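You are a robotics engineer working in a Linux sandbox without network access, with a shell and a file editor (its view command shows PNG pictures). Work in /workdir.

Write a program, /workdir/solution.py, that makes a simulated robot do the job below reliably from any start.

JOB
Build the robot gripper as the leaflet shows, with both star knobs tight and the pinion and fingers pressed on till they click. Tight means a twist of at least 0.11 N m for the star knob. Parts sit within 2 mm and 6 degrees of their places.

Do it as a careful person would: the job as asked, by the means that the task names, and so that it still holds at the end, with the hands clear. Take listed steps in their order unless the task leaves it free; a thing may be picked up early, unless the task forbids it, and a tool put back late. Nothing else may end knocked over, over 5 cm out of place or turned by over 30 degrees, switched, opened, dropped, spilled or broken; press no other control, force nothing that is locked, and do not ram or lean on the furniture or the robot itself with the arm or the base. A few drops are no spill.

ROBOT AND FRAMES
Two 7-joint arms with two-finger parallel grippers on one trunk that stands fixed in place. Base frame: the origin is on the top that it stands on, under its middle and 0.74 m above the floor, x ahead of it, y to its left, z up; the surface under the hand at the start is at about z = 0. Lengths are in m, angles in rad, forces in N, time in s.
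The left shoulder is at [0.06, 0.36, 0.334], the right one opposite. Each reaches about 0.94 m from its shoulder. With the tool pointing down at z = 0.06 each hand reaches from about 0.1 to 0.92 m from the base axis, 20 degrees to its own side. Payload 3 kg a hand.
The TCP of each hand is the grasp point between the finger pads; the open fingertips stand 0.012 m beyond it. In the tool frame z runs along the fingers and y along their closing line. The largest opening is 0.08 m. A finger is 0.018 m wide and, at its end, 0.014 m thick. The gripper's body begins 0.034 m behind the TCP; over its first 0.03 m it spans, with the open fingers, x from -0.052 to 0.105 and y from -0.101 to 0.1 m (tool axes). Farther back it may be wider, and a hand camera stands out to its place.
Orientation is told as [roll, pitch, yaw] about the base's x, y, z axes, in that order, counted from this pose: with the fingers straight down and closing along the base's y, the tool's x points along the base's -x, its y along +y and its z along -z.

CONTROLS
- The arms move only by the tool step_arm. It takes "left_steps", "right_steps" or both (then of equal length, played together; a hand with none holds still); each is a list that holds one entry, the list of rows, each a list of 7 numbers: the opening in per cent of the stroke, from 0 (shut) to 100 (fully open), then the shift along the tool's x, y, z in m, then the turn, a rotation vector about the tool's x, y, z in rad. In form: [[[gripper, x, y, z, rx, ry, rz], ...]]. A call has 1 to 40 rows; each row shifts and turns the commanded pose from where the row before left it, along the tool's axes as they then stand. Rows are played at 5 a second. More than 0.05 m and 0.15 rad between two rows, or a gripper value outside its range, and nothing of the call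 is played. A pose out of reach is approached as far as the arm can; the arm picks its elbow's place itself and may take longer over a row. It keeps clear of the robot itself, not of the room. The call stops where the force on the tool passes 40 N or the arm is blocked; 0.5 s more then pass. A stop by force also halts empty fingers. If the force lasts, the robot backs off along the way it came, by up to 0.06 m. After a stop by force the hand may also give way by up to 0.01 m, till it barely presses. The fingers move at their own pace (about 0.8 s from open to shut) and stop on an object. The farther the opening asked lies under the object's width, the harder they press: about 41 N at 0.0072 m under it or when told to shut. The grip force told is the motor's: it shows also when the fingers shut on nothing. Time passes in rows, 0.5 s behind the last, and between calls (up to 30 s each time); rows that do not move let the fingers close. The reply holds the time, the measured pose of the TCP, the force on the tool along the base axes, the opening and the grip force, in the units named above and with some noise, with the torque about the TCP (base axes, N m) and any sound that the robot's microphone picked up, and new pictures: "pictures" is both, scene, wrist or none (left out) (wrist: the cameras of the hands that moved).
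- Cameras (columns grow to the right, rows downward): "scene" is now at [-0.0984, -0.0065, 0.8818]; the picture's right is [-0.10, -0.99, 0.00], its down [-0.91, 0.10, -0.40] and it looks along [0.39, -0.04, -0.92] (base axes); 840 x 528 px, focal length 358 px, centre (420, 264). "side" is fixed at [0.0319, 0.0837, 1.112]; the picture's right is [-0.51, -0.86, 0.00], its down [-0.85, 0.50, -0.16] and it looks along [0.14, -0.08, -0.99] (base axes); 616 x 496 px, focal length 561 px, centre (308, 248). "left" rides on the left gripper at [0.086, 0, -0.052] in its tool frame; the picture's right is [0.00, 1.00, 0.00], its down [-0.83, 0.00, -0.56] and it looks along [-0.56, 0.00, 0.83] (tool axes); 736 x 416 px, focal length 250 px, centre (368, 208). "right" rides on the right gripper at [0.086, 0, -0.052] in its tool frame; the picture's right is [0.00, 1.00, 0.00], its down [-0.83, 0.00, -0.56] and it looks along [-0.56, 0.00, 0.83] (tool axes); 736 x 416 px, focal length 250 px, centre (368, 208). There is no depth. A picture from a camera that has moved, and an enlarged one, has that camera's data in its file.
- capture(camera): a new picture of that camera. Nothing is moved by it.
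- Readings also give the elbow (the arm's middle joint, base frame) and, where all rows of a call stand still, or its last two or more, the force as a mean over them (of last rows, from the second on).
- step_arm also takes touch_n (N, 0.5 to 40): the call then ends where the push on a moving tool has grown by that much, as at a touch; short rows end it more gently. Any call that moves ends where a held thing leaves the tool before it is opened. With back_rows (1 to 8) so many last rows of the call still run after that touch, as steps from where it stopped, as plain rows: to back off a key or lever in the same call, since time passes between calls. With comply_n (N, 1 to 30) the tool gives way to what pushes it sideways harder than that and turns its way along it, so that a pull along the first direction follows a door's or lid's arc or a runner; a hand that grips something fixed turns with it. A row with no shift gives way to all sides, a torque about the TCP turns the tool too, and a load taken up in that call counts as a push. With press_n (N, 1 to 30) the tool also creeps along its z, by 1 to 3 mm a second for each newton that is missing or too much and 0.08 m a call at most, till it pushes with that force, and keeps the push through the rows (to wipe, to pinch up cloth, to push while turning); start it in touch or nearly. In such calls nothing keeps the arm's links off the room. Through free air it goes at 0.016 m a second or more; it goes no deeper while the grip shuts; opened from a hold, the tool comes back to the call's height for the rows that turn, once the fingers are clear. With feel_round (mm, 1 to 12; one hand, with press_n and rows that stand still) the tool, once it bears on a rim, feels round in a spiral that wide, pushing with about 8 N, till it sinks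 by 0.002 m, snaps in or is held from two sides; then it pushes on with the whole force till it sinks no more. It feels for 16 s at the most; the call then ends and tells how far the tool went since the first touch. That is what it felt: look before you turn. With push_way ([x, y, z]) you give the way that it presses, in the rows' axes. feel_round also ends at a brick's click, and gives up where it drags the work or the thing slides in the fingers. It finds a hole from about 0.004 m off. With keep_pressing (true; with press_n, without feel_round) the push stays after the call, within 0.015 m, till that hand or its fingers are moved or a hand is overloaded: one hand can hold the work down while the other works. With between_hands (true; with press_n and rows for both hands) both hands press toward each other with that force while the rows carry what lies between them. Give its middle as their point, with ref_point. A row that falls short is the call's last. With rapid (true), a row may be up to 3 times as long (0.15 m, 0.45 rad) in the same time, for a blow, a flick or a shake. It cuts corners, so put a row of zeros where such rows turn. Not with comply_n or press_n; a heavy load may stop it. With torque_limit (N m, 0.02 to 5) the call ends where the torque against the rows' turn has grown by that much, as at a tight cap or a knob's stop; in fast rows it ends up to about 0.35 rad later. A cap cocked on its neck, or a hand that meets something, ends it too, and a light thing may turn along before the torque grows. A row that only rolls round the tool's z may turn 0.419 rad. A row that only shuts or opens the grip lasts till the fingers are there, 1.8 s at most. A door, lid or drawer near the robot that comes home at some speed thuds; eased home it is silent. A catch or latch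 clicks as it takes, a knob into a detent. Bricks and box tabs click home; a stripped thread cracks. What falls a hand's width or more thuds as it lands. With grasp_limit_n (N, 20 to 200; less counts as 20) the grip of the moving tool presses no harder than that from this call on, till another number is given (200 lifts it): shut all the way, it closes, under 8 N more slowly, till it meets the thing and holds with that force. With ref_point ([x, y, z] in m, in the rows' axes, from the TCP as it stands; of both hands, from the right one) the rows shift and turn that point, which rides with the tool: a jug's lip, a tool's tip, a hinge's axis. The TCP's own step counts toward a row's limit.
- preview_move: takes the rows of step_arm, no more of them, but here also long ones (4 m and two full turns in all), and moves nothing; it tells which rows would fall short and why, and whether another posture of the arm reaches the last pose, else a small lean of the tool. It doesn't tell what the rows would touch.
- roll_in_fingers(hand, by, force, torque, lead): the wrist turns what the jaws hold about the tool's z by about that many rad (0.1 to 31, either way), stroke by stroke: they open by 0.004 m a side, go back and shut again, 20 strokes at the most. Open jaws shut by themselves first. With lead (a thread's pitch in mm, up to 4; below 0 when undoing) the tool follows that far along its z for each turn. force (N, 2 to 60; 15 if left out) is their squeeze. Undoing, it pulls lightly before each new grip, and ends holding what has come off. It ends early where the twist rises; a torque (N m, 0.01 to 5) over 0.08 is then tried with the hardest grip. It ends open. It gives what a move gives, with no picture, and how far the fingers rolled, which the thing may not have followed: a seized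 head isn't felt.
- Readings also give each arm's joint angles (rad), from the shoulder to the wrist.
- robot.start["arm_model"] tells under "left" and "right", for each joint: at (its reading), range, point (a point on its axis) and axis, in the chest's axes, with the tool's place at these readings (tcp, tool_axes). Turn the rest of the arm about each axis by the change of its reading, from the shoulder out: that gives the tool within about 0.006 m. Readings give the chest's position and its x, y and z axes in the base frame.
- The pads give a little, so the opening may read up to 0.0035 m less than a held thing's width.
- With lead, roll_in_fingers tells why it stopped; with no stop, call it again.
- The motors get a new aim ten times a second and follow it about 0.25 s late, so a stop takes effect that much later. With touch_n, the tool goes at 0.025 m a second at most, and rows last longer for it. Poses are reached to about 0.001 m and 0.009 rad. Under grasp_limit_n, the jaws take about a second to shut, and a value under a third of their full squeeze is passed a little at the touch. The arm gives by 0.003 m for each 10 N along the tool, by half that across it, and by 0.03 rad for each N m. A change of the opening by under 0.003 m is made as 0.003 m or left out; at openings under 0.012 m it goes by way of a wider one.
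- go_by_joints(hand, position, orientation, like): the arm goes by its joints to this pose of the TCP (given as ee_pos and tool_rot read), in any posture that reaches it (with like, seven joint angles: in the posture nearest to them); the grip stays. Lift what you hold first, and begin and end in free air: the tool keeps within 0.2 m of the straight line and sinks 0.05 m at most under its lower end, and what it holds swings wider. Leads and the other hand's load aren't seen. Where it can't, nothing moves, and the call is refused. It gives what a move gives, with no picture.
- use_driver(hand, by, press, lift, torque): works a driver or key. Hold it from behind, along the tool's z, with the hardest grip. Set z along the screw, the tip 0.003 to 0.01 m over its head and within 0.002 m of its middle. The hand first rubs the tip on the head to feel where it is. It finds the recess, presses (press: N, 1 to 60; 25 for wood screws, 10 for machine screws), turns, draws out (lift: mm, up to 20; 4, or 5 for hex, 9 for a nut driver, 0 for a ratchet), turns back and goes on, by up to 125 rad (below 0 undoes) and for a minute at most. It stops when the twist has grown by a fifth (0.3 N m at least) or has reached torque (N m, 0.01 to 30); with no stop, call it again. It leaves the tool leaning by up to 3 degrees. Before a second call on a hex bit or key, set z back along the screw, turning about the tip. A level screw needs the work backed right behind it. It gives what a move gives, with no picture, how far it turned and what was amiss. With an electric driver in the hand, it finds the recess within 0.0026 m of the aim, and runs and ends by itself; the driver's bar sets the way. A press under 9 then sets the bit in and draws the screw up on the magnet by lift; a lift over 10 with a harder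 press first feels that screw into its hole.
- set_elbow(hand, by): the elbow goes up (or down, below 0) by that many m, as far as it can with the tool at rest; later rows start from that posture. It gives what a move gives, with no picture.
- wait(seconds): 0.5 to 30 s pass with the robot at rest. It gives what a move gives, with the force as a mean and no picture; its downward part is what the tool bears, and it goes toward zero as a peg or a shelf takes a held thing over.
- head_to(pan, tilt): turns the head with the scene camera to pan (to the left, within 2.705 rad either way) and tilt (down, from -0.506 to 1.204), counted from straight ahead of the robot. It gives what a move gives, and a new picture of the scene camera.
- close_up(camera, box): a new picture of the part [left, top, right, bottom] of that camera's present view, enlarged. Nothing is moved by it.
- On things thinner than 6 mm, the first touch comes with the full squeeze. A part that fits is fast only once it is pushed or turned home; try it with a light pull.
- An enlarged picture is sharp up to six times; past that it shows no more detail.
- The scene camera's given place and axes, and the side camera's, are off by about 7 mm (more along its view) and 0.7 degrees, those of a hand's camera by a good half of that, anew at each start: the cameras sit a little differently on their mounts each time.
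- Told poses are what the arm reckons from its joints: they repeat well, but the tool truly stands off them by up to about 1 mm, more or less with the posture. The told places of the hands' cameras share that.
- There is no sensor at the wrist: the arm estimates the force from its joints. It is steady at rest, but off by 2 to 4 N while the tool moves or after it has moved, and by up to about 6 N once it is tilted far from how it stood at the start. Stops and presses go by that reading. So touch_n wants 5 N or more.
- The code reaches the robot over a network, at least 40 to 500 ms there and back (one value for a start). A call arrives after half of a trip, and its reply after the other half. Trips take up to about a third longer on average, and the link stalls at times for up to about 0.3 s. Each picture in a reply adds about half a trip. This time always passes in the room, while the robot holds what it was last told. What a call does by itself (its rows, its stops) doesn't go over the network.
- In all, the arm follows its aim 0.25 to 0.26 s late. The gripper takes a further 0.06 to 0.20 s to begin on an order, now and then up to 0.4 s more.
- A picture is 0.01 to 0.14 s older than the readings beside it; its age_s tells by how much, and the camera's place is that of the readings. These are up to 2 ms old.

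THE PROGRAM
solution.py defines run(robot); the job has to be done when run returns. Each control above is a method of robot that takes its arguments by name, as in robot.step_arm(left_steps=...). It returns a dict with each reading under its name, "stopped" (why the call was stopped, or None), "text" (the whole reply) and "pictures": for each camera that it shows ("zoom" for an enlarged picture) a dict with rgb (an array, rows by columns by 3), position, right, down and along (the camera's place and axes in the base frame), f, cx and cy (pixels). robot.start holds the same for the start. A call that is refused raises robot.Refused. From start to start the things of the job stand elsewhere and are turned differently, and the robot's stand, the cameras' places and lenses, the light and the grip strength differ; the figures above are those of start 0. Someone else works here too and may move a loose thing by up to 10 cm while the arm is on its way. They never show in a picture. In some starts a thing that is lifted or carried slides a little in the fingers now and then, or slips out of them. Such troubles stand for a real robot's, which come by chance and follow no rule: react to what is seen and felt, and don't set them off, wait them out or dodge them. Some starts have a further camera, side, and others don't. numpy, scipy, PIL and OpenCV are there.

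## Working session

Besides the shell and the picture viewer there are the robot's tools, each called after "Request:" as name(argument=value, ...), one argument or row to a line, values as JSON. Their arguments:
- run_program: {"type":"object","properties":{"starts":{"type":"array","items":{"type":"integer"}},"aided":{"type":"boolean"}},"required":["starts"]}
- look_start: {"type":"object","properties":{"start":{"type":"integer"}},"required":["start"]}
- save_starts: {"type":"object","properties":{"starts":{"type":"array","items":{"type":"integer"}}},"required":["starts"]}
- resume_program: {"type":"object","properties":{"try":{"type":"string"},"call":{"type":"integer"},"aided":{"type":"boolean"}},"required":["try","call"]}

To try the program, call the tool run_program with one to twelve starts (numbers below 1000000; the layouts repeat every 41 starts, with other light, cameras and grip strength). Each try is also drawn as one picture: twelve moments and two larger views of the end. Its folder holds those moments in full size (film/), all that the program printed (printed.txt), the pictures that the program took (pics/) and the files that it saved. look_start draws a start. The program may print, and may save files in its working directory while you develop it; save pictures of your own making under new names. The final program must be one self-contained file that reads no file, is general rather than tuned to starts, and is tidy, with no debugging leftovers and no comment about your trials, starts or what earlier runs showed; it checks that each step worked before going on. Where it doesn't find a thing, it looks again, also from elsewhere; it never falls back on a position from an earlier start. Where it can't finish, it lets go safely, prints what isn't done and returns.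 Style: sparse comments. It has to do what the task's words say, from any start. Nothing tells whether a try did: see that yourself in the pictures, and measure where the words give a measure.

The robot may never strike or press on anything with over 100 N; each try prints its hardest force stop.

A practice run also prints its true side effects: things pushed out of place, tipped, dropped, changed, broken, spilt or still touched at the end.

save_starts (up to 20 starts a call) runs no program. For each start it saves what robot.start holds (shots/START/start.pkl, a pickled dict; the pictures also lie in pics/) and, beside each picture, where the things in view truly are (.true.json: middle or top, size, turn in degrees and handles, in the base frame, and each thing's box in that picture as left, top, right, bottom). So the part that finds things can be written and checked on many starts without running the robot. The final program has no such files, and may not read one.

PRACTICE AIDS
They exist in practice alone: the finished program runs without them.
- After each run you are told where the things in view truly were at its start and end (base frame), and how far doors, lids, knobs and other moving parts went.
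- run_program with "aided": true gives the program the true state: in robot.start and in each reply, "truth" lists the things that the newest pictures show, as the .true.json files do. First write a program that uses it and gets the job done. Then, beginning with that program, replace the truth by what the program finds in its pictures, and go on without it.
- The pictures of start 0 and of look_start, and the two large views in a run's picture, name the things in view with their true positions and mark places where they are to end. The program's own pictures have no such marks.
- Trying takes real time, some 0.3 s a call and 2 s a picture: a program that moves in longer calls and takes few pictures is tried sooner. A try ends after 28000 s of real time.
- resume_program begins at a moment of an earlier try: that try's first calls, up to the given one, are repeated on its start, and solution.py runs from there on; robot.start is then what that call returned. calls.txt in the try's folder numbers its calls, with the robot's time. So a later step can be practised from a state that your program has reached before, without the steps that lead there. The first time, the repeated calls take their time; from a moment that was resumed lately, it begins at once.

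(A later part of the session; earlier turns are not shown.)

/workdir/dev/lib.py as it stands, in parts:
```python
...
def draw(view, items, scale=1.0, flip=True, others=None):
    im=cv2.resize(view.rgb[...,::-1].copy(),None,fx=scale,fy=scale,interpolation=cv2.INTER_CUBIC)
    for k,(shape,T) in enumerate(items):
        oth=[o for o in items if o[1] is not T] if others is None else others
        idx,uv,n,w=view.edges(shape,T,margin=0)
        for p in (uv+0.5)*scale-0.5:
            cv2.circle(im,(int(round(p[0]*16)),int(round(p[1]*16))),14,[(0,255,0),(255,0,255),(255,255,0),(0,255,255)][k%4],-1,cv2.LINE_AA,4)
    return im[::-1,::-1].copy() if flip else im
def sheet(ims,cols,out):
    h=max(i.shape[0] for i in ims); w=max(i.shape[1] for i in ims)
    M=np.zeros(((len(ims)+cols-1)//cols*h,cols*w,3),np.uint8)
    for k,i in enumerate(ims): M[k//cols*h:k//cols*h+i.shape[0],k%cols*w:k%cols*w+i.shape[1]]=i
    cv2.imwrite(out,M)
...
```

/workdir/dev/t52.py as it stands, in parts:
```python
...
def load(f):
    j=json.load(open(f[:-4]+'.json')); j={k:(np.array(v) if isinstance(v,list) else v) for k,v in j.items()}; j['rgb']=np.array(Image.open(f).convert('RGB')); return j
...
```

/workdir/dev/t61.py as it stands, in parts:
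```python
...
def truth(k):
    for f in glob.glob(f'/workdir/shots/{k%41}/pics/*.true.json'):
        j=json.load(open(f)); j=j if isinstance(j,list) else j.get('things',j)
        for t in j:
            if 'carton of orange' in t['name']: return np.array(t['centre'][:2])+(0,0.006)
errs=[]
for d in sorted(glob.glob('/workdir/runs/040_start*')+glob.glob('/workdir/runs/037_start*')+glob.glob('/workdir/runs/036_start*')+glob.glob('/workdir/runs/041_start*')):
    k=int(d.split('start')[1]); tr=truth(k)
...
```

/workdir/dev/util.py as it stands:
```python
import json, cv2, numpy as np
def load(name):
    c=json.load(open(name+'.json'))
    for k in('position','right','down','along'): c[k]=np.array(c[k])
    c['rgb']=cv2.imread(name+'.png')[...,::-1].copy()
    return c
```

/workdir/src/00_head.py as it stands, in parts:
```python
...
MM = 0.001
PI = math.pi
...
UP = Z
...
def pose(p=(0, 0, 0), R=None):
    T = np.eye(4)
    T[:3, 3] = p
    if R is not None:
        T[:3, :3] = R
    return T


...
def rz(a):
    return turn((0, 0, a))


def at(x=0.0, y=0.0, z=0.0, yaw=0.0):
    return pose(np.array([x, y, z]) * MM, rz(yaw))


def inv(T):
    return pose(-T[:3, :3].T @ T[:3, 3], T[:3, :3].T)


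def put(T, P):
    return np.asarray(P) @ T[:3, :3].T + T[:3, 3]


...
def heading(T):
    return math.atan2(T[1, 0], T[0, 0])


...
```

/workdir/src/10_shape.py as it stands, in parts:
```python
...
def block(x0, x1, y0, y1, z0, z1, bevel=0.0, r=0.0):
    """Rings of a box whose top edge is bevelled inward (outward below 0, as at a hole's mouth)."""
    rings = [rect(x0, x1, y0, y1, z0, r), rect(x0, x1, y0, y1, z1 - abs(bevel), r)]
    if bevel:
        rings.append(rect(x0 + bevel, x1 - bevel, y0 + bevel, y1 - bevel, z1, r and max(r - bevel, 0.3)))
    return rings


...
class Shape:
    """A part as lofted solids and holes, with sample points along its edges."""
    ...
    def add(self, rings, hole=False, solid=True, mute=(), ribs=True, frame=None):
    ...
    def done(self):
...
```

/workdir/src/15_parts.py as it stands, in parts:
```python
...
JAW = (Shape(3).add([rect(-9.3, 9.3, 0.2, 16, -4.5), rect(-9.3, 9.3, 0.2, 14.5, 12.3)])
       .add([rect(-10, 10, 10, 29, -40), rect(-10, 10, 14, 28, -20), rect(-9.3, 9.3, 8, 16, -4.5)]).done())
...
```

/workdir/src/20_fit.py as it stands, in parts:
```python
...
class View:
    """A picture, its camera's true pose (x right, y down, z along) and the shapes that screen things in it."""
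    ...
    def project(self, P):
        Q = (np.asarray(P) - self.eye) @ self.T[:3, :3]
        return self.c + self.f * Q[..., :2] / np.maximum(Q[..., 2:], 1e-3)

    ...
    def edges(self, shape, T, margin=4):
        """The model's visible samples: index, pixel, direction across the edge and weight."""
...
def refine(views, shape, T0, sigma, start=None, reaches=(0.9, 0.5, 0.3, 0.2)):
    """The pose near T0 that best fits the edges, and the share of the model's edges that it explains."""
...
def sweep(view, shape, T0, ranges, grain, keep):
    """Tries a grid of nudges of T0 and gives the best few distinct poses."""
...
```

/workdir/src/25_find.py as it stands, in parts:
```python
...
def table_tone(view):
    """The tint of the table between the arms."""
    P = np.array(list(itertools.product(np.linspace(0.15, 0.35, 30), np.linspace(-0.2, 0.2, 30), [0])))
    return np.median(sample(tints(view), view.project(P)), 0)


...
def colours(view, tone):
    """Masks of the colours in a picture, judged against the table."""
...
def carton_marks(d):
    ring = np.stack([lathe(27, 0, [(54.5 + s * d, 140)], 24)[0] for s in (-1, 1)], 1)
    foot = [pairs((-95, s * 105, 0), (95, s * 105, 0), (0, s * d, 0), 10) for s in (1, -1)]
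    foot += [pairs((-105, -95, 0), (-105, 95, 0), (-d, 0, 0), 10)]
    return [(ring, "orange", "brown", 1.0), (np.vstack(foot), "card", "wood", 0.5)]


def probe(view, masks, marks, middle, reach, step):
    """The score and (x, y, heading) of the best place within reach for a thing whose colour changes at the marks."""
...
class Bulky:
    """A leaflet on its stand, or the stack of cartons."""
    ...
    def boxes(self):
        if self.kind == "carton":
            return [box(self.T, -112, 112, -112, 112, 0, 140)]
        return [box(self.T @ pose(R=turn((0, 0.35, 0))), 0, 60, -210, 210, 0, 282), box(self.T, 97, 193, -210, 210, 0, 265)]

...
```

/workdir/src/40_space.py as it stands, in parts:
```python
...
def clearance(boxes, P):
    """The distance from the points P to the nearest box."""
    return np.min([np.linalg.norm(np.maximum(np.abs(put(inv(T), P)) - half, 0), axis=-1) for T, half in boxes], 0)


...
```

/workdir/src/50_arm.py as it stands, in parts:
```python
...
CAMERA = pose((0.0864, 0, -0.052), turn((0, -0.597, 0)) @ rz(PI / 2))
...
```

```bash
cd /workdir && cat > dev/t62.py <<'E'
from lib import *
import os
def truth(k):
    for f in glob.glob(f'/workdir/shots/{k%41}/pics/*.true.json'):
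        j=json.load(open(f)); j=j if isinstance(j,list) else j.get('things',j)
        for t in j:
            if 'carton of orange' in t['name']: return np.array(t['centre'][:2])+(0,0.006)
rng=np.random.default_rng(0); ims=[]
for d in sorted(glob.glob('/workdir/runs/040_start*')+glob.glob('/workdir/runs/037_start*')+glob.glob('/workdir/runs/036_start*')+glob.glob('/workdir/runs/041_start*')):
    k=int(d.split('start')[1]); tr=truth(k)
    if tr is None: continue
    fs=sorted(glob.glob(d+'/pics/*_left.png')+glob.glob(d+'/pics/*_right.png'))
    tone=table_tone(View(load(d+'/pics/001_scene')))
    true=Bulky('carton',(*tr,math.radians(-2)))
    for f in fs:
        if int(os.path.basename(f).split('_')[0])<20: continue
        v=View(load(f[:-4])); tool=v.told@inv(CAMERA)
        if clearance(true.boxes(),tool[:3,3]-UP*0.02)>0.14: continue
        m=colours(v,tone); p0=np.r_[tr+rng.uniform(-0.018,0.018,2),math.radians(-2+rng.uniform(-7,7))]
        s,p=probe(v,m,carton_marks(3),p0,(0.026,0.026,0.14),(0.002,0.004,0.02))
        e=lambda p:np.round(np.r_[(p[:2]-tr)*1000,math.degrees(p[2])+2])
        # error of the model at the point of the true foot nearest to the hand
        loc=put(inv(true.T),tool[:3,3]); near=put(true.T,np.r_[np.clip(loc[:2],-.105,.105),0])
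        g=lambda p: round((np.abs(put(inv(pose((*p[:2],0),rz(p[2]))),near)[:2]).max()-.105)*1000)
        print(d[-13:],os.path.basename(f)[:-4],np.round(tool[:3,3],2),'score',round(s,2),'from',e(p0),g(p0),'to',e(p),g(p))
        if len(ims)<12 and k in (1007,1002,210,201) and s<0.3:
            im=v.rgb[...,::-1].copy(); im[m['card']>0]//=np.array([1,2,1],np.uint8)
            for P in carton_marks(0)[1][0][:,0]: cv2.circle(im,tuple(v.project(put(pose((*p[:2],0),rz(p[2])),P*MM)[None])[0].clip(-999,999).astype(int).tolist()),2,(0,255,0),-1)
            ims.append(cv2.resize(im,None,fx=.7,fy=.7))
sheet(ims,4,'/workdir/v/c.png')
E
cd dev && time python t62.py
```

```text
/036_start201 388_left [ 0.23 -0.29  0.09] score 0.32 from [ 5. -8. -6.] 17 to [2. 7. 1.] 1
/036_start201 544_left [ 0.24 -0.19  0.1 ] score 0.22 from [-17.  11.   6.] -2 to [ 1.  0. -1.] 2
/036_start202 124_right [ 0.37 -0.42  0.24] score 0.1 from [4. 8. 1.] -4 to [-17.   1.   1.] 1
/036_start202 132_right [ 0.31 -0.42  0.09] score 0.25 from [16. 11. -7.] 26 to [ 6.  0. -1.] 7
/036_start202 311_right [ 0.43 -0.38  0.1 ] score 0.0 from [ 13. -17.   3.] 19 to [ 13. -17.   3.] 19
/036_start202 315_right [ 0.43 -0.38  0.1 ] score 0.15 from [-12.  13.   1.] -12 to [-9.  2. -1.] -2
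/036_start203 558_right [ 0.37 -0.39  0.09] score 0.18 from [-7. -3. -7.] -5 to [ 9. -6. -1.] 5
/036_start203 570_left [ 0.37 -0.4   0.08] score 0.25 from [-14.   6.   2.] -3 to [ 2. -5. -2.] 2
/036_start210 316_left [ 0.41 -0.19  0.24] score 0.62 from [ 4. -4.  7.] 11 to [-6. -0. -0.] 1
/036_start210 320_left [ 0.41 -0.21  0.24] score 0.31 from [17.  7.  2.] -5 to [-8.  1. -2.] -3
/036_start210 674_left [ 0.22 -0.2   0.09] score 0.18 from [ 7. -4. -5.] 16 to [-3. -0.  1.] 2
/036_start222 498_right [ 0.36 -0.44  0.08] score 0.25 from [ 8.  1. -3.] 10 to [-14.   1.  -6.] -7
/036_start222 502_right [ 0.37 -0.44  0.09] score 0.22 from [-1. 14.  6.] -4 to [3. 3. 0.] -3
/036_start231 1077_right [ 0.29 -0.61  0.24] score 0.66 from [-5.  3. -2.] -5 to [ 1. -1.  3.] 0
/036_start231 1082_right [ 0.3  -0.59  0.24] score 1.18 from [ 3. -6. -2.] 4 to [ 3. -2. -2.] 4
/036_start231 1187_right [ 0.29 -0.61  0.24] score 0.67 from [ 14. -10.   2.] 14 to [-2. -2.  7.] -4
/036_start231 1190_right [ 0.3  -0.59  0.24] score 1.22 from [-15.  12.   4.] -17 to [ 3. -3.  0.] 3
/036_start231 1282_right [ 0.29 -0.61  0.24] score 0.63 from [-9. 14. -6.] -11 to [ -1.   4. -10.] -3
/036_start231 1285_right [ 0.3  -0.59  0.24] score 1.2 from [ -6. -13.  -1.] -5 to [ 2. -1. -2.] 3
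/036_start231 357_right [ 0.29 -0.61  0.24] score 0.67 from [ 11. -10.  -6.] 12 to [-1.  1. -4.] -1
/036_start231 361_right [ 0.3  -0.59  0.24] score 1.17 from [ -3. -11.  -6.] 0 to [ 3. -3. -1.] 3
/036_start231 472_right [ 0.29 -0.61  0.24] score 0.65 from [ 3. -7.  2.] 2 to [-3. -4.  6.] -5
/036_start231 476_right [ 0.3  -0.59  0.24] score 1.2 from [-11.  16.  -2.] -11 to [ 1. -3.  1.] 1
/036_start231 566_right [ 0.29 -0.61  0.24] score 0.67 from [-14.   5.   6.] -15 to [-4. -3.  6.] -6
/036_start231 570_right [ 0.3  -0.59  0.24] score 1.17 from [-2. 16. -0.] -3 to [ 2. -2.  0.] 2
/036_start231 662_right [ 0.29 -0.61  0.24] score 0.68 from [-3.  4.  7.] -4 to [-1. -3.  7.] -2
/036_start231 666_right [ 0.3  -0.59  0.24] score 1.17 from [16. -1.  4.] 14 to [ 2. -3.  3.] 0
/036_start231 776_right [ 0.29 -0.61  0.24] score 0.66 from [-0.  1.  4.] -1 to [-0. -3.  7.] -2
/036_start231 780_right [ 0.3  -0.59  0.24] score 1.2 from [-3.  8.  3.] -4 to [ 3. -3. -0.] 3
/036_start231 891_right [ 0.29 -0.61  0.24] score 0.64 from [ 16. -14.   3.] 15 to [-2. -3.  7.] -4
/036_start231 895_right [ 0.3  -0.59  0.24] score 1.13 from [15. 17. -7.] 15 to [ 3. -2. -1.] 4
/036_start231 984_right [ 0.29 -0.61  0.24] score 0.68 from [13. 17.  6.] 13 to [-2. -5.  8.] -5
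/036_start231 988_right [ 0.3  -0.59  0.24] score 1.18 from [-13.  17.   5.] -15 to [ 1. -2. -2.] 2
/036_start236 349_left [ 0.32 -0.36  0.08] score 0.2 from [12. -1. -4.] 18 to [ 6. -4. -1.] 7
/037_start231 440_right [ 0.29 -0.47  0.09] score 0.3 from [11. 15. -3.] 15 to [11.  0. -0.] 11
/037_start231 450_left [ 0.27 -0.42  0.09] score 0.2 from [ 1. -2.  6.] 13 to [17.  2.  1.] 16
/037_start231 459_right [ 0.29 -0.47  0.09] score 0.05 from [-17.   8.   2.] -5 to [ 9. 27. -4.] 14
/037_start246 488_left [ 0.38 -0.42  0.09] score 0.2 from [-17.   8.  -7.] -16 to [ 1. 12. -2.] -13
/037_start246 504_left [ 0.27 -0.43  0.09] score 0.08 from [9. 0. 6.] 11 to [25. -1.  2.] 21
/037_start247 219_right [ 0.49 -0.4   0.09] score 0.1 from [-16.  12.  -6.] -8 to [  5. -10.  -1.] 10
/037_start247 584_right [ 0.33 -0.42  0.09] score 0.08 from [-6. -3.  7.] 13 to [18.  1.  3.] 14
/037_start247 649_right [ 0.43 -0.47  0.09] score 0.15 from [ 2. -9. -4.] 6 to [-16.  -9.  -1.] 9
/037_start256 500_right [ 0.26 -0.4   0.09] score 0.05 from [ 14. -10.  -5.] 24 to [-12.   3. -12.] 7
/037_start256 888_left [ 0.29 -0.29  0.07] score 0.13 from [-8.  3.  1.] -2 to [10. -1. -0.] 11
/037_start260 596_left [ 0.43 -0.41  0.09] score 0.15 from [11.  2. -3.] -2 to [-1.  6. -2.] -5
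040_start1000 296_right [ 0.27 -0.42  0.09] score 0.17 from [-3. 11.  2.] -6 to [21.  4.  1.] 20
040_start1000 301_right [ 0.28 -0.42  0.09] score 0.22 from [17. -5.  1.] 15 to [25.  3. -0.] 25
040_start1001 497_right [ 0.37 -0.45  0.08] score 0.22 from [ 3. 13. -5.] -1 to [-17. -12.  -8.] -1
040_start1002 573_left [ 0.57 -0.2   0.09] score 0.13 from [-3. 15. -6.] -3 to [-5.  7. -0.] 3
040_start1005 370_left [ 0.33 -0.18  0.09] score 0.0 from [12. -3.  5.] 12 to [12. -3.  5.] 12
040_start1006 388_left [ 0.22 -0.35  0.09] score 0.17 from [-18.  -5.  -6.] -4 to [-1.  3. -0.] 0
040_start1007 633_right [ 0.32 -0.34  0.09] score 0.2 from [ 5. -8.  3.] 13 to [ 3. -4. -0.] 4
040_start1007 638_right [ 0.32 -0.34  0.16] score 0.22 from [ 16. -13.   5.] 23 to [ 2. -6.  1.] 8
040_start1007 646_left [ 0.26 -0.36  0.08] score 0.05 from [-16.  -4.  -1.] 3 to [8. 5. 2.] 4
040_start1007 699_left [ 0.35 -0.29  0.09] score 0.17 from [-0. 17.  4.] -7 to [20. -5.  9.] 22
040_start1009 513_right [ 0.28 -0.55  0.24] score 0.88 from [-7. -8.  5.] -4 to [ 3. -8.  6.] 6
040_start1009 516_right [ 0.27 -0.53  0.24] score 0.64 from [14.  0. -2.] 13 to [-4. -3. -6.] -6
040_start1009 522_right [ 0.3  -0.62  0.09] score 0.22 from [18. -7. -4.] 10 to [26. -3.  0.] 26
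040_start1010 432_right [ 0.29 -0.47  0.09] score 0.2 from [14. 11.  2.] 9 to [-8.  4.  0.] -3
040_start1010 436_right [ 0.31 -0.43  0.09] score 0.08 from [17. 15.  3.] 10 to [-1.  8.  2.] -3
041_start1007 628_right [ 0.32 -0.34  0.09] score 0.23 from [13. -9. -5.] 23 to [ 1. -2. -1.] 3
041_start1007 637_left [ 0.26 -0.36  0.09] score 0.1 from [ 6.  8. -5.] 13 to [4. 0. 1.] 2
041_start1007 690_left [ 0.35 -0.29  0.09] score 0.13 from [-4. 15.  1.] -6 to [ 4. 11. -0.] 4
real	0m23.108s
user	0m22.595s
sys	0m0.863s
```

View /workdir/v/c.png

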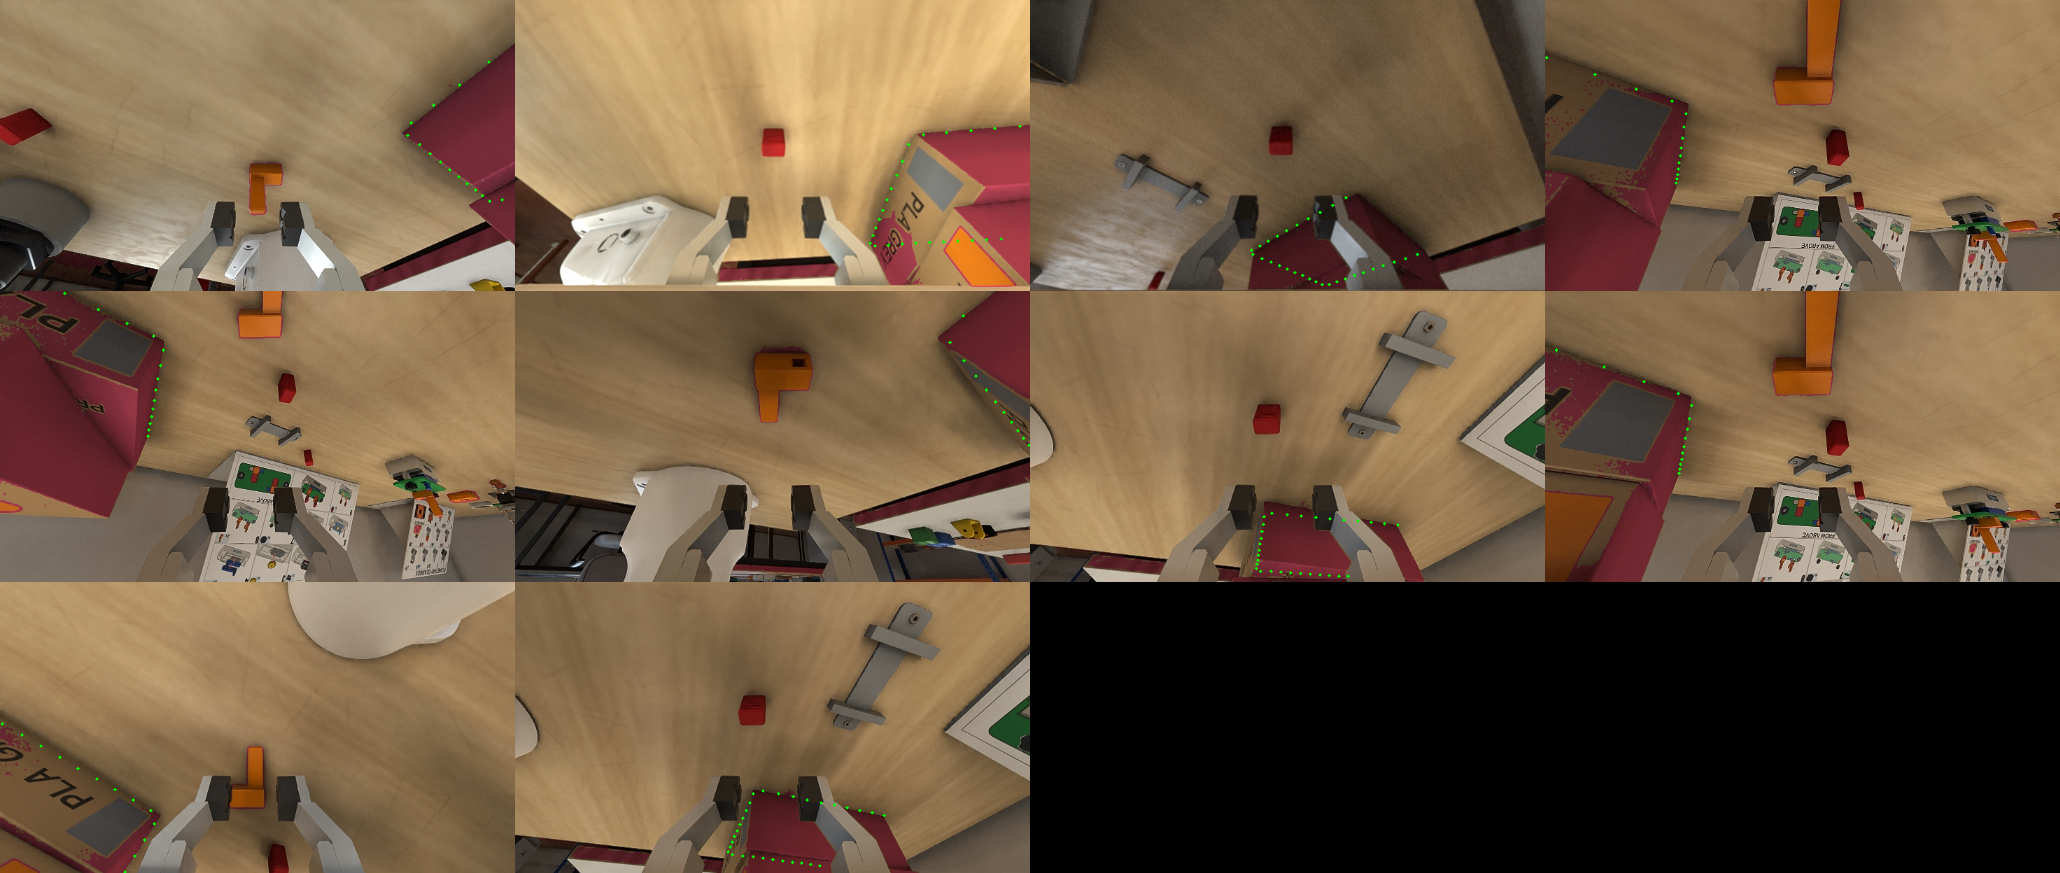

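```bash
cd /workdir && cat src/10_shape.py | sed -n 1,120p; sed -n 1,135p src/20_fit.py; grep -n "^JAW\|^def brick\|^def slab\|^def block" src/*.py; sed -n 1,30p src/15_parts.py
```

```text
# ---------------------------------------------------------------- part models

def rect(x0, x1, y0, y1, z, r=0.0, n=4):
    if not r:
        return np.array([[x1, y1, z], [x0, y1, z], [x0, y0, z], [x1, y0, z]], float)
    hubs = rect(x0 + r, x1 - r, y0 + r, y1 - r, z)
    arcs = [(k + np.linspace(0, 1, n + 1)) * PI / 2 for k in range(4)]
    return np.vstack([c + r * np.c_[np.cos(a), np.sin(a), 0 * a] for c, a in zip(hubs, arcs)])


def block(x0, x1, y0, y1, z0, z1, bevel=0.0, r=0.0):
    """Rings of a box whose top edge is bevelled inward (outward below 0, as at a hole's mouth)."""
    rings = [rect(x0, x1, y0, y1, z0, r), rect(x0, x1, y0, y1, z1 - abs(bevel), r)]
    if bevel:
        rings.append(rect(x0 + bevel, x1 - bevel, y0 + bevel, y1 - bevel, z1, r and max(r - bevel, 0.3)))
    return rings


def lathe(x, y, profile, n=32):
    a = np.arange(n) * 2 * PI / n
    return [np.c_[x + r * np.cos(a), y + r * np.sin(a), z + 0 * a] for r, z in profile]


def planes(points):
    return np.unique(np.round(ConvexHull(points).equations, 7), axis=0)


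def span(hull, P, D):
    """Where the rays P + t D enter and leave a convex hull."""
    gap = P @ hull[:, :3].T + hull[:, 3]
    rate = D @ hull[:, :3].T
    rate[np.abs(rate) < 1e-9] = 1e-9
    t = -gap / rate
    return np.where(rate < 0, t, -np.inf).max(1), np.where(rate > 0, t, np.inf).min(1)


class Shape:
    """A part as lofted solids and holes, with sample points along its edges."""

    def __init__(self, spacing=1.0, lobes=0):
        self.spacing, self.lobes, self.lumps, self.solids, self.holes, self.rows = spacing * MM, lobes, [], [], [], []

    def add(self, rings, hole=False, solid=True, mute=(), ribs=True, frame=None):
        V = np.array(rings) * MM
        W = np.roll(V, -1, 1)
        side = unit(np.cross(W[:-1] - V[:-1] + W[1:] - V[1:], V[1:] - V[:-1] + W[1:] - W[:-1]))
        cap = np.broadcast_to(UP, V[:1].shape)
        faces = np.concatenate([-cap, -side if hole else side, cap])
        edges = [(V[k], W[k], faces[k], faces[k + 1]) for k in range(len(V)) if k not in mute]
        if ribs:
            edges += [(V[k - 1], V[k], np.roll(faces[k], 1, 0), faces[k]) for k in range(1, len(V))]
        F = np.eye(4) if frame is None else frame
        corners = put(F, V.reshape(-1, 3))
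        if hole:
            self.holes.append(planes(corners))
        else:
            self.lumps.append(corners)
            self.solids += [(corners, planes(corners))] * solid
        for group in edges:
            for a, b, n1, n2 in zip(*group):
                n = max(1, round(dist(a, b) / self.spacing))
                for t in (np.arange(n) + 0.5) / n:
                    self.rows.append(np.r_[put(F, a + t * (b - a)), F[:3, :3] @ unit(b - a), F[:3, :3] @ n1,
                                           F[:3, :3] @ n2, dist(a, b) / n / MM, len(self.holes) * hole])
        return self

    def done(self):
        A = self.rows = np.array(self.rows)
        self.P, self.tangent, self.n1, self.n2 = A[:, 0:3], A[:, 3:6], A[:, 6:9], A[:, 9:12]
        self.length, self.hole = A[:, 12], A[:, 13]
        self.crease = (self.n1 * self.n2).sum(1) < 0.85
        self.corners = np.vstack(self.lumps)
        self.low, self.high = self.corners.min(0), self.corners.max(0)
        self.middle = (self.low + self.high) / 2
        self.radius = dist(self.high, self.low) / 2
        return self

    def hides(self, P, eye):
        D = unit(eye - P)
        hidden = np.zeros(len(P), bool)
        for corners, hull in self.solids:
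            hub = corners.mean(0)
            near = np.linalg.norm(np.cross(hub - P, D), axis=1) < np.linalg.norm(corners - hub, axis=1).max()
            near &= ~hidden
            enter, leave = span(hull + [0, 0, 0, 0.03 * MM], P[near], D[near])
            hidden[near] = leave > np.maximum(enter, 0.05 * MM)
        return hidden

    def outline(self, T, eye, others=()):
        """Indices of the samples that can be seen from eye."""
        e = put(inv(T), eye)
        f1, f2 = ((e - self.P) * self.n1).sum(1) > 0, ((e - self.P) * self.n2).sum(1) > 0
        idx = np.flatnonzero((f1 ^ f2) | (self.crease & f1 & f2))
        P = self.P[idx]
        for k, hull in enumerate(self.holes):
            inside = self.hole[idx] == k + 1
            D = unit(e - P[inside])
            P[inside] += D * np.clip(span(hull - [0, 0, 0, 0.01 * MM], P[inside], D)[1], 0, 0.05)[:, None]
        seen = ~self.hides(P, e)
        for shape, S in others:
            seen[seen] = ~shape.hides(put(inv(S) @ T, P[seen]), put(inv(S), eye))
        return idx[seen]


def merged(members):
    """One shape from several (shape, frame)."""
    whole = Shape()
    for shape, T in members:
        rows = shape.rows.copy()
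        rows[:, :12] = (rows[:, :12].reshape(-1, 3) @ T[:3, :3].T).reshape(-1, 12)
        rows[:, :3] += T[:3, 3]
        rows[:, 13] += (shape.hole > 0) * len(whole.holes)
        whole.rows += list(rows)
        whole.lumps += [put(T, corners) for corners in shape.lumps]
        whole.solids += [(put(T, corners), hull @ inv(T)) for corners, hull in shape.solids]
        whole.holes += [hull @ inv(T) for hull in shape.holes]
    return whole.done()


# ---------------------------------------------------------------- fitting models to pictures

class View:
    """A picture, its camera's true pose (x right, y down, z along) and the shapes that screen things in it."""

    def __init__(self, picture, mount=np.zeros(6), tool=None, screens=()):
        self.rgb, self.tool, self.screens, self.maps = picture["rgb"], tool, list(screens), {}
        self.told = pose(picture["position"], Rotation.from_matrix(
            np.c_[picture["right"], picture["down"], picture["along"]]).as_matrix())
        self.f, self.c = picture["f"], np.array([picture["cx"], picture["cy"]]) - 0.5
        self.size = np.array(self.rgb.shape[1::-1])
        self.lab = cv2.cvtColor(cv2.GaussianBlur(self.rgb.astype(np.float32) / 255, (0, 0), 0.9), cv2.COLOR_RGB2LAB)
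        self.remount(mount)
        self.slack = 0.03

    def remount(self, mount):
        self.T = nudge(self.told, mount)
        self.eye = self.T[:3, 3]

    def project(self, P):
        Q = (np.asarray(P) - self.eye) @ self.T[:3, :3]
        return self.c + self.f * Q[..., :2] / np.maximum(Q[..., 2:], 1e-3)

    def ground(self, uv, z=0.0):
        """Where the rays through these pixels meet the height z."""
        q = (np.asarray(uv, float) - self.c) / self.f
        D = q[..., :1] * self.T[:3, 0] + q[..., 1:] * self.T[:3, 1] + self.T[:3, 2]
        return self.eye + D * (z - self.eye[2]) / np.minimum(D[..., 2:], -1e-3)

    def scale(self, P):
        """Pixels per metre at P."""
        return self.f / np.maximum((np.asarray(P) - self.eye) @ self.T[:3, 2], 1e-3)

    def shows(self, uv, margin=0.0):
        return ((uv > margin) & (uv < self.size - 1 - margin)).all(-1)

    def share(self, shape, T):
        """How far a fit at T can be trusted, by how much of the shape is in the picture and not screened."""
        open_share = len(shape.outline(T, self.eye, self.screens)) / max(len(shape.outline(T, self.eye, ())), 1)
        return self.shows(self.project(put(T, shape.P))).mean() ** 2 * min(1.6 * open_share, 1)

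    def edges(self, shape, T, margin=4):
        """The model's visible samples: index, pixel, direction across the edge and weight."""
        idx = shape.outline(T, self.eye, self.screens)
        P = put(T, shape.P[idx])
        uv = self.project(P)
        along = self.project(P + 1e-4 * shape.tangent[idx] @ T[:3, :3].T) - uv
        weight = shape.length[idx] * np.minimum(1, np.linalg.norm(along, axis=1) / (1e-4 * self.scale(P)))
        keep = self.shows(uv, margin)
        return idx[keep], uv[keep], (unit(along)[:, ::-1] * [1, -1])[keep], weight[keep]


class Match:
    """The picture edges found within reach of a model's edges."""

    def __init__(self, view, shape, T, reach):
        idx, uv, normal, weight = view.edges(shape, T)
        self.view, self.total, self.px = view, weight.sum(), float(view.scale(put(T, shape.middle)))
        window = max(reach * self.px, 1.5)
        s = np.arange(-math.ceil(window) - 2, math.ceil(window) + 2.1, 0.5)
        strength = np.zeros((len(idx), len(s) - 2))
        if len(idx):
            line = uv[:, None] + s[:, None] * normal[:, None]
            side = (normal[:, ::-1] * [1, -1])[:, None]
            colour = sum(cv2.remap(view.lab, (line + k * side).astype(np.float32), None, cv2.INTER_CUBIC,
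                                   borderMode=cv2.BORDER_REPLICATE) for k in (-1.5, 0, 1.5)) / 3
            strength = np.linalg.norm(colour[:, 2:] - colour[:, :-2], axis=2)
        a, b, c, s = strength[:, :-2], strength[:, 1:-1], strength[:, 2:], s[2:-2]
        merit = np.where((b >= a) & (b > c) & (np.abs(s) <= window + 0.5), b / (b + 2) * np.exp(-(s / window) ** 2), 0)
        rows, k = np.arange(len(idx)), merit.argmax(1)
        a, b, c = a[rows, k], b[rows, k], c[rows, k]
        shift = s[k] + 0.25 * (a - c) / np.minimum(a - 2 * b + c, -1e-6)
        ok = (merit[rows, k] > 0) & (b > 0.45)
        self.P, self.normal = shape.P[idx[ok]], normal[ok]
        self.level = ((uv * normal).sum(1) + shift)[ok]
        self.weight = (weight * b ** 2 / (b ** 2 + 1))[ok]

    def errors(self, T):
        return ((self.view.project(put(T, self.P)) * self.normal).sum(1) - self.level) / self.px

    def support(self, T, tolerance=0.15 * MM):
        return float(self.weight @ np.exp(-(self.errors(T) / max(tolerance, 0.8 / self.px)) ** 2))


def solve(errors, weight, x, sigma, tolerance, rounds=3):
    """Robust least squares, with x held near 0 by a prior of that sigma."""
    free = np.flatnonzero(sigma)
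    for _ in range(rounds):
        e = errors(x)
        J = np.stack([(errors(x + 1e-6 * (np.arange(len(x)) == i)) - e) / 1e-6 for i in free], 1)
        w = weight / (1 + (e / tolerance) ** 2) ** 2 / (0.25 * MM) ** 2
        prior = 1 / np.asarray(sigma)[free] ** 2
        x = x.copy()
        x[free] -= np.linalg.solve(J.T * w @ J + np.diag(prior), J.T @ (w * e) + prior * x[free])
    return x


def refine(views, shape, T0, sigma, start=None, reaches=(0.9, 0.5, 0.3, 0.2)):
    """The pose near T0 that best fits the edges, and the share of the model's edges that it explains."""
    x = np.zeros(6) if start is None else offset(T0, start) * (np.asarray(sigma) > 0)
    for reach in np.array(reaches) * MM:
        found = [Match(v, shape, nudge(T0, x), reach) for v in views]
        weight = np.concatenate([m.weight for m in found])
        if len(weight) < 10:
            return T0, 0.0
        tolerance = max(reach * 0.6, 0.7 / min(m.px for m in found))
        x = solve(lambda y: np.concatenate([m.errors(nudge(T0, y)) for m in found]), weight, x, sigma, tolerance)
    T = nudge(T0, x)
    return T, sum(m.support(T) for m in found) / sum(m.total for m in found)


def edge_maps(view, grain, P):
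    """Edge strength in 8 directions, on a copy of the picture with pixels of about that grain."""
    k = min(1.0, 1.2 ** -round(math.log(grain * float(view.scale(P)), 1.2)))
    if k not in view.maps:
        lab = cv2.resize(view.lab, None, fx=k, fy=k, interpolation=cv2.INTER_AREA)
        gx, gy = cv2.Sobel(lab, -1, 1, 0) / 8, cv2.Sobel(lab, -1, 0, 1) / 8
        xx, xy, yy = (np.einsum("ijk,ijk->ij", a, b) for a, b in ((gx, gx), (gx, gy), (gy, gy)))
        raw = np.sqrt(np.abs([xx * math.cos(a) ** 2 + xy * math.sin(2 * a) + yy * math.sin(a) ** 2
                              for a in np.arange(8) * PI / 8]))
        net = np.maximum(raw - 0.7 * np.roll(raw, 4, 0), 0)
        view.maps[k] = np.pad(net / (net + 2.5), ((0, 0), (1, 1), (1, 1)))
    return view.maps[k], k


def sweep(view, shape, T0, ranges, grain, keep):
    """Tries a grid of nudges of T0 and gives the best few distinct poses."""
    idx, uv, normal, weight = view.edges(shape, T0, margin=-20)
    if len(idx) < 10:
        return []
    pick = np.searchsorted(np.cumsum(weight), (np.arange(260) + 0.5) / 260 * weight.sum())
    P, uv, normal = shape.P[idx[pick]], uv[pick], normal[pick]
    maps, k = edge_maps(view, grain, put(T0, shape.middle))
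    J = np.stack([view.project(put(nudge(T0, d), P)) - uv for d in np.eye(6) * 1e-4]) * 1e4 * k
src/10_shape.py:13:def block(x0, x1, y0, y1, z0, z1, bevel=0.0, r=0.0):
src/15_parts.py:88:JAW = (Shape(3).add([rect(-9.3, 9.3, 0.2, 16, -4.5), rect(-9.3, 9.3, 0.2, 14.5, 12.3)])
src/35_balls.py:21:JAW_BALLS = np.array([(x, y, 8, 4) for x in (-5.3, 0, 5.3) for y in (3.8, 10.2)]

def body_shape():
    s = Shape(1.5).add(block(-74, 74, -28, 28, 1.3, 30, r=7))
    s.add(block(-30.3, 10.3, -10.3, 10.3, 3.6, 30, -1.2), hole=True)
    s.add(block(-48.4, -38.9, -10.3, 10.3, 30, 35, 1.2)).add(block(21.9, 48.4, -10.3, 10.3, 30, 35, 1.2))
    for F in (at(), at(yaw=PI)):
        s.add(block(-52, 52, 24.27, 28, 30, 37, 1.2), frame=F).add(block(48.3, 52, -24.3, 24.3, 30, 37, 1.2), frame=F)
        s.add(lathe(64, 0, [(2.5, 30), (2.5, 58.5), (1.5, 60)], 16), frame=F, mute=(1, 2))
    return s.done()


def servo_shape():
    s = Shape().add(block(-20, 20, -10, 10, 0.6, 33.1, 0.6, 1.5)).add(block(-27, 27, -9, 9, 26, 28, r=2.2))
    s.add(lathe(10, 0, [(6.1, 33), (6.1, 33.9)]), mute=(0,))
    s.add(lathe(10, 0, [(3, 34), (3, 40), (2.12, 40.9)], 24), mute=(0,))
    s.add(block(-20.1, 20.1, -10.1, 10.1, 11.6, 24.7, r=1.5), solid=False, ribs=False)
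    for x, y in itertools.product((-24.05, 24.05), (-5, 5)):
        s.add(lathe(x, y, [(1.92, 28), (1.92, 28.05)], 16), solid=False, mute=(0,), ribs=False)
    return s.done()


def pinion_shape():
    def tooth(root, waist, tip, z):
        half = np.array([[13.3, tip, z], [11.65, waist, z], [10.1, root, z]])
        return np.vstack([half, half[::-1] * [1, -1, 1]])

    s = Shape(lobes=16).add(lathe(0, 0, [(10.1, 0), (10.1, 8)]), mute=(0,), ribs=False)
    s.add(lathe(0, 0, [(3.06, 0), (3.06, 8)]), hole=True, mute=(0,), ribs=False)
    for k in range(16):
        s.add([tooth(1.19, 1.14, 0.35, 0), tooth(1.19, 1.14, 0.35, 6.4), tooth(0.39, 0.39, 0.15, 8)],
```

```bash
cd /workdir && sed -n 135,180p src/20_fit.py; cat > dev/t63.py <<'E'
from lib import *
import os,time
def truth(k):
    for f in glob.glob(f'/workdir/shots/{k%41}/pics/*.true.json'):
        j=json.load(open(f)); j=j if isinstance(j,list) else j.get('things',j)
        for t in j:
            if 'carton of orange' in t['name']: return np.array(t['centre'][:2])+(0,0.006)
STACK=Shape(3).add(block(-105,105,-105,105,0,70)).add(block(-105,105,-105,105,70,140),frame=at(0,-6,0,0.122)).done()
def fit(v,T0,reach,spin):
    best=[]
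    for T in sweep(v,STACK,T0,(reach,reach,0,0,0,spin),0.002,3):
        best.append(refine([v],STACK,T,(0.01,0.01,0,0,0,0.05),reaches=(4,2.5,1.5,1))[::-1])
    return max(best,key=lambda b:b[0]) if best else (0,T0)
rng=np.random.default_rng(0); ims=[]; res=[]
for d in sorted(glob.glob('/workdir/runs/040_start*')+glob.glob('/workdir/runs/037_start*')+glob.glob('/workdir/runs/036_start*')+glob.glob('/workdir/runs/041_start*')):
    k=int(d.split('start')[1]); tr=truth(k)
    if tr is None: continue
    fs=sorted(glob.glob(d+'/pics/*_left.png')+glob.glob(d+'/pics/*_right.png')+glob.glob(d+'/pics/00[78]_scene.png'))
    true=Bulky('carton',(*tr,math.radians(-2)))
    for f in fs:
        n=int(os.path.basename(f).split('_')[0])
        if n<20 and 'scene' not in f or ('036_start231' in d and n>480): continue
        v=View(load(f[:-4])); tool=v.told@inv(CAMERA)
        if 'scene' not in f:
            if clearance(true.boxes(),tool[:3,3]-UP*0.02)>0.14: continue
            v.screens=[(JAW, tool @ pose(R=rz(a)) @ pose((0, 0.016, 0))) for a in (0, PI)]
        p0=np.r_[tr+rng.uniform(-0.018,0.018,2),math.radians(-2+rng.uniform(-7,7))]
        t=time.time(); s,T=fit(v,pose((*p0[:2],0),rz(p0[2])),0.026,0.14); p=np.r_[T[:2,3],heading(T)]; t=time.time()-t
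        e=lambda p:np.round(np.r_[(p[:2]-tr)*1000,math.degrees(p[2])+2])
        print(d[-13:],os.path.basename(f)[:-4],'score',round(s,2),'from',e(p0),'to',e(p),'n',len(v.edges(STACK,T)[0]),round(t,1))
        if len(ims)<12 and k in (1007,1000,210,246): ims.append(cv2.resize(draw(v,[(STACK,T)],flip=False),(552,312)))
sheet(ims,4,'/workdir/v/c.png')
E
cd dev && time python t63.py
```

```text
    J = np.stack([view.project(put(nudge(T0, d), P)) - uv for d in np.eye(6) * 1e-4]) * 1e4 * k
    steps = 1.5 / np.maximum(np.sqrt((J ** 2).sum(2).mean(1)), 1e-6)
    axes = [np.linspace(-r, r, 2 * math.ceil(r / s) + 1) for r, s in zip(ranges, steps)]
    grid = np.stack(np.meshgrid(*axes, indexing="ij"), -1).reshape(-1, 6).astype(np.float32)
    way = np.round(np.arctan2(normal[:, 1], normal[:, 0]) * 8 / PI).astype(int) % 8
    base, J = ((uv + 0.5) * k + 1).astype(np.float32), J.astype(np.float32)
    score = np.concatenate([
        maps[way, np.clip((base[:, 1] + g @ J[..., 1]).astype(np.int32), 0, maps.shape[1] - 1),
             np.clip((base[:, 0] + g @ J[..., 0]).astype(np.int32), 0, maps.shape[2] - 1)].mean(1)
        for g in np.array_split(grid, len(grid) // 2000 + 1)])
    best = []
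    while len(best) < keep and score.max() > (0.8 * best[0][0] if best else 0):
        i = score.argmax()
        best.append((score[i], nudge(T0, grid[i].astype(float))))
        score[(np.abs(grid - grid[i]) <= 1.6 * steps).all(1)] = 0
    return [T for _, T in best]


def locate(view, shape, T0, ranges, sigma, grain=0.5 * MM, keep=3):
    fits = [refine([view], shape, T0, sigma, T) for T in sweep(view, shape, T0, ranges, grain, keep)]
    return max(fits, key=lambda f: f[1], default=(T0, 0.0))


def hand_eye(views, shape, T0):
    """A camera's error of mounting, and the pose of a thing on the table that it saw from several sides."""
    def errors(x):
        return np.concatenate([m.errors(m.view.T @ inv(nudge(m.view.told, x[6:])) @ nudge(T0, x[:6])) for m in found])

    x, sigma = np.zeros(12), [0.05, 0.05, 0, 0, 0, 0.3] + [0.005] * 3 + [0.01] * 3
    for reach, lean, enough in ((0.018, 0.01, 2), (0.003, 0.003, 3), (0.002, 0.003, 3)):
        found = []
        for view in views:
            view.remount(x[6:])
            T = nudge(T0, x[:6])
            for r in (reach, 0.002):
                T, quality = locate(view, shape, T, (r, r, 0.7 * r, 0, 0, 3.5 * r), (0.02, 0.02, 0.01, lean, lean, 0.1),
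                                    max(r / 15, 0.5 * MM))
            note("  calibration view", round(quality, 2), np.round(offset(nudge(T0, x[:6]), T) * 1000, 1))  #DEV
            if quality > 0.45:
                found.append(Match(view, shape, T, 0.2 * MM))
        if len(found) < enough:
            return None
        for tolerance in (0.05, 0.003, 0.001):
            x = solve(errors, np.concatenate([m.weight for m in found]) / 20, x, sigma, tolerance)
        note("  mount", np.round(x[6:] * 1000, 2), "residual", np.round(np.median(np.abs(errors(x))) * 1000, 3))  #DEV
    return (x[6:], nudge(T0, x[:6])) if np.median(np.abs(errors(x))) < 0.5 * MM else None
/036_start201 007_scene score 0.48 from [ 5. -8. -6.] to [-5. 13.  1.] n 788 0.2
/036_start201 388_left score 0.63 from [-17.  11.   6.] to [2. 1. 0.] n 213 0.1
/036_start201 544_left score 0.69 from [4. 8. 1.] to [1. 0. 0.] n 145 0.1
/036_start202 008_scene score 0.56 from [16. 11. -7.] to [  3. -15.   0.] n 791 0.1
/036_start202 124_right score 0.63 from [ 13. -17.   3.] to [-1. -1. -1.] n 138 0.1
/036_start202 132_right score 0.64 from [-12.  13.   1.] to [ 1. -1. -1.] n 215 0.1
/036_start202 311_right score 0 from [-7. -3. -7.] to [-7. -3. -7.] n 0 0.0
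/036_start202 315_right score 0.46 from [-14.   6.   2.] to [-33.   5.   3.] n 39 0.1
/036_start203 007_scene score 0.49 from [ 4. -4.  7.] to [ 1. 19.  0.] n 790 0.1
/036_start203 558_right score 0.32 from [17.  7.  2.] to [ 20. -10.   4.] n 230 0.1
/036_start203 570_left score 0.57 from [ 7. -4. -5.] to [ 6. -5. -0.] n 220 0.1
/036_start204 007_scene score 0.55 from [ 8.  1. -3.] to [-4.  4. -0.] n 790 0.1
/036_start210 008_scene score 0.65 from [-1. 14.  6.] to [-1. -1.  0.] n 781 0.1
/036_start210 316_left score 0.35 from [-5.  3. -2.] to [-6. -2.  0.] n 533 0.1
/036_start210 320_left score 0.75 from [ 3. -6. -2.] to [ 1.  1. -0.] n 120 0.1
/036_start210 674_left score 0.41 from [ 14. -10.   2.] to [-6.  5.  1.] n 233 0.1
/036_start222 498_right score 0.57 from [-15.  12.   4.] to [-1. -4.  0.] n 197 0.1
/036_start222 502_right score 0.56 from [-9. 14. -6.] to [4. 2. 0.] n 262 0.1
/036_start231 008_scene score 0.63 from [ -6. -13.  -1.] to [ 2. -3. -1.] n 791 0.2
/036_start231 357_right score 0.58 from [ 11. -10.  -6.] to [1. 4. 0.] n 525 0.1
/036_start231 361_right score 0.66 from [ -3. -11.  -6.] to [ 3. -1.  1.] n 659 0.1
/036_start231 472_right score 0.58 from [ 3. -7.  2.] to [1. 4. 0.] n 525 0.1
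/036_start231 476_right score 0.7 from [-11.  16.  -2.] to [ 3. -0.  1.] n 659 0.1
/036_start236 007_scene score 0.48 from [-14.   5.   6.] to [-14.   3.  -0.] n 790 0.1
/036_start236 349_left score 0.5 from [-2. 16. -0.] to [ 1. -2. -0.] n 279 0.1
/037_start231 008_scene score 0.62 from [-3.  4.  7.] to [ 2. -3. -1.] n 791 0.1
/037_start231 440_right score 0.67 from [16. -1.  4.] to [4. 0. 1.] n 266 0.1
/037_start231 450_left score 0.62 from [-0.  1.  4.] to [1. 4. 0.] n 317 0.2
/037_start231 459_right score 0 from [-3.  8.  3.] to [-3.  8.  3.] n 65 0.0
/037_start246 007_scene score 0.48 from [ 16. -14.   3.] to [-16.   9.  -0.] n 790 0.3
/037_start246 488_left score 0.28 from [15. 17. -7.] to [ 2.  2. -0.] n 390 0.2
/037_start246 504_left score 0.48 from [13. 17.  6.] to [-7. -7. -1.] n 147 0.1
/037_start247 008_scene score 0.48 from [-13.  17.   5.] to [ 2. 12.  0.] n 791 0.2
/037_start247 219_right score 0.21 from [12. -1. -4.] to [ 24.  -7. -11.] n 159 0.1
/037_start247 584_right score 0.41 from [11. 15. -3.] to [10. -7. -0.] n 195 0.1
/037_start247 649_right score 0.25 from [ 1. -2.  6.] to [ 23. -20.   2.] n 231 0.1
/037_start256 007_scene score 0.39 from [-17.   8.   2.] to [ 13. -18.   2.] n 790 0.1
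/037_start256 500_right score 0 from [-17.   8.  -7.] to [-17.   8.  -7.] n 30 0.0
/037_start256 888_left score 0.7 from [9. 0. 6.] to [ 7. -2.  0.] n 128 0.1
/037_start260 008_scene score 0.39 from [-16.  12.  -6.] to [ 11. -10.  -1.] n 791 0.3
/037_start260 596_left score 0.42 from [-6. -3.  7.] to [-8.  8. -2.] n 182 0.1
040_start1000 007_scene score 0.57 from [ 2. -9. -4.] to [5. 3. 0.] n 790 0.2
040_start1000 296_right score 0.27 from [ 14. -10.  -5.] to [ 6. 10. -0.] n 291 0.1
040_start1000 301_right score 0.28 from [-8.  3.  1.] to [5. 4. 2.] n 306 0.1
040_start1001 008_scene score 0.5 from [11.  2. -3.] to [15. -8.  0.] n 791 0.2
040_start1001 497_right score 0.38 from [-3. 11.  2.] to [  3. -16.   3.] n 198 0.1
040_start1002 008_scene score 0.54 from [17. -5.  1.] to [ -7. -21.  -0.] n 788 0.1
040_start1002 573_left score 0.39 from [ 3. 13. -5.] to [-0.  7. -0.] n 252 0.1
040_start1005 007_scene score 0.53 from [-3. 15. -6.] to [-0.  9.  0.] n 782 0.3
040_start1005 370_left score 0 from [12. -3.  5.] to [12. -3.  5.] n 0 0.0
040_start1006 007_scene score 0.52 from [-18.  -5.  -6.] to [  7. -13.   0.] n 791 0.2
040_start1006 388_left score 0.61 from [ 5. -8.  3.] to [ 0.  1. -0.] n 107 0.1
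040_start1007 007_scene score 0.53 from [ 16. -13.   5.] to [ 14. -23.  -1.] n 790 0.2
040_start1007 633_right score 0.46 from [-16.  -4.  -1.] to [-4. -3. -0.] n 294 0.1
040_start1007 638_right score 0.27 from [-0. 17.  4.] to [-2. -6.  1.] n 428 0.2
040_start1007 646_left score 0.17 from [-7. -8.  5.] to [-11.   2.  -0.] n 123 0.1
040_start1007 699_left score 0.4 from [14.  0. -2.] to [ 8. -8.  5.] n 214 0.1
040_start1009 007_scene score 0.65 from [18. -7. -4.] to [-1.  6.  1.] n 790 0.2
040_start1009 513_right score 0.49 from [14. 11.  2.] to [ 3. -5. -0.] n 455 0.2
040_start1009 516_right score 0.57 from [17. 15.  3.] to [-4. -2. -0.] n 513 0.2
040_start1009 522_right score 0.59 from [13. -9. -5.] to [ 1. -6. -0.] n 438 0.2
040_start1010 008_scene score 0.53 from [ 6.  8. -5.] to [ 6. -1. -0.] n 791 0.3
040_start1010 432_right score 0.44 from [-4. 15.  1.] to [-3.  6.  1.] n 292 0.1
040_start1010 436_right score 0.7 from [  3. -11.   0.] to [3. 6. 1.] n 82 0.1
041_start1006 007_scene score 0.53 from [  1. -15.   7.] to [  7. -12.   0.] n 791 0.2
041_start1007 007_scene score 0.53 from [  3. -18.   4.] to [ 14. -23.  -1.] n 790 0.1
041_start1007 628_right score 0.43 from [17.  3. -3.] to [-8.  6. -6.] n 222 0.1
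041_start1007 637_left score 0.38 from [-11.   6.  -4.] to [-5. 20. -1.] n 96 0.1
041_start1007 690_left score 0.46 from [3. 4. 6.] to [-8. 11. -1.] n 220 0.1
real	0m17.290s
user	0m23.905s
sys	0m1.160s
```

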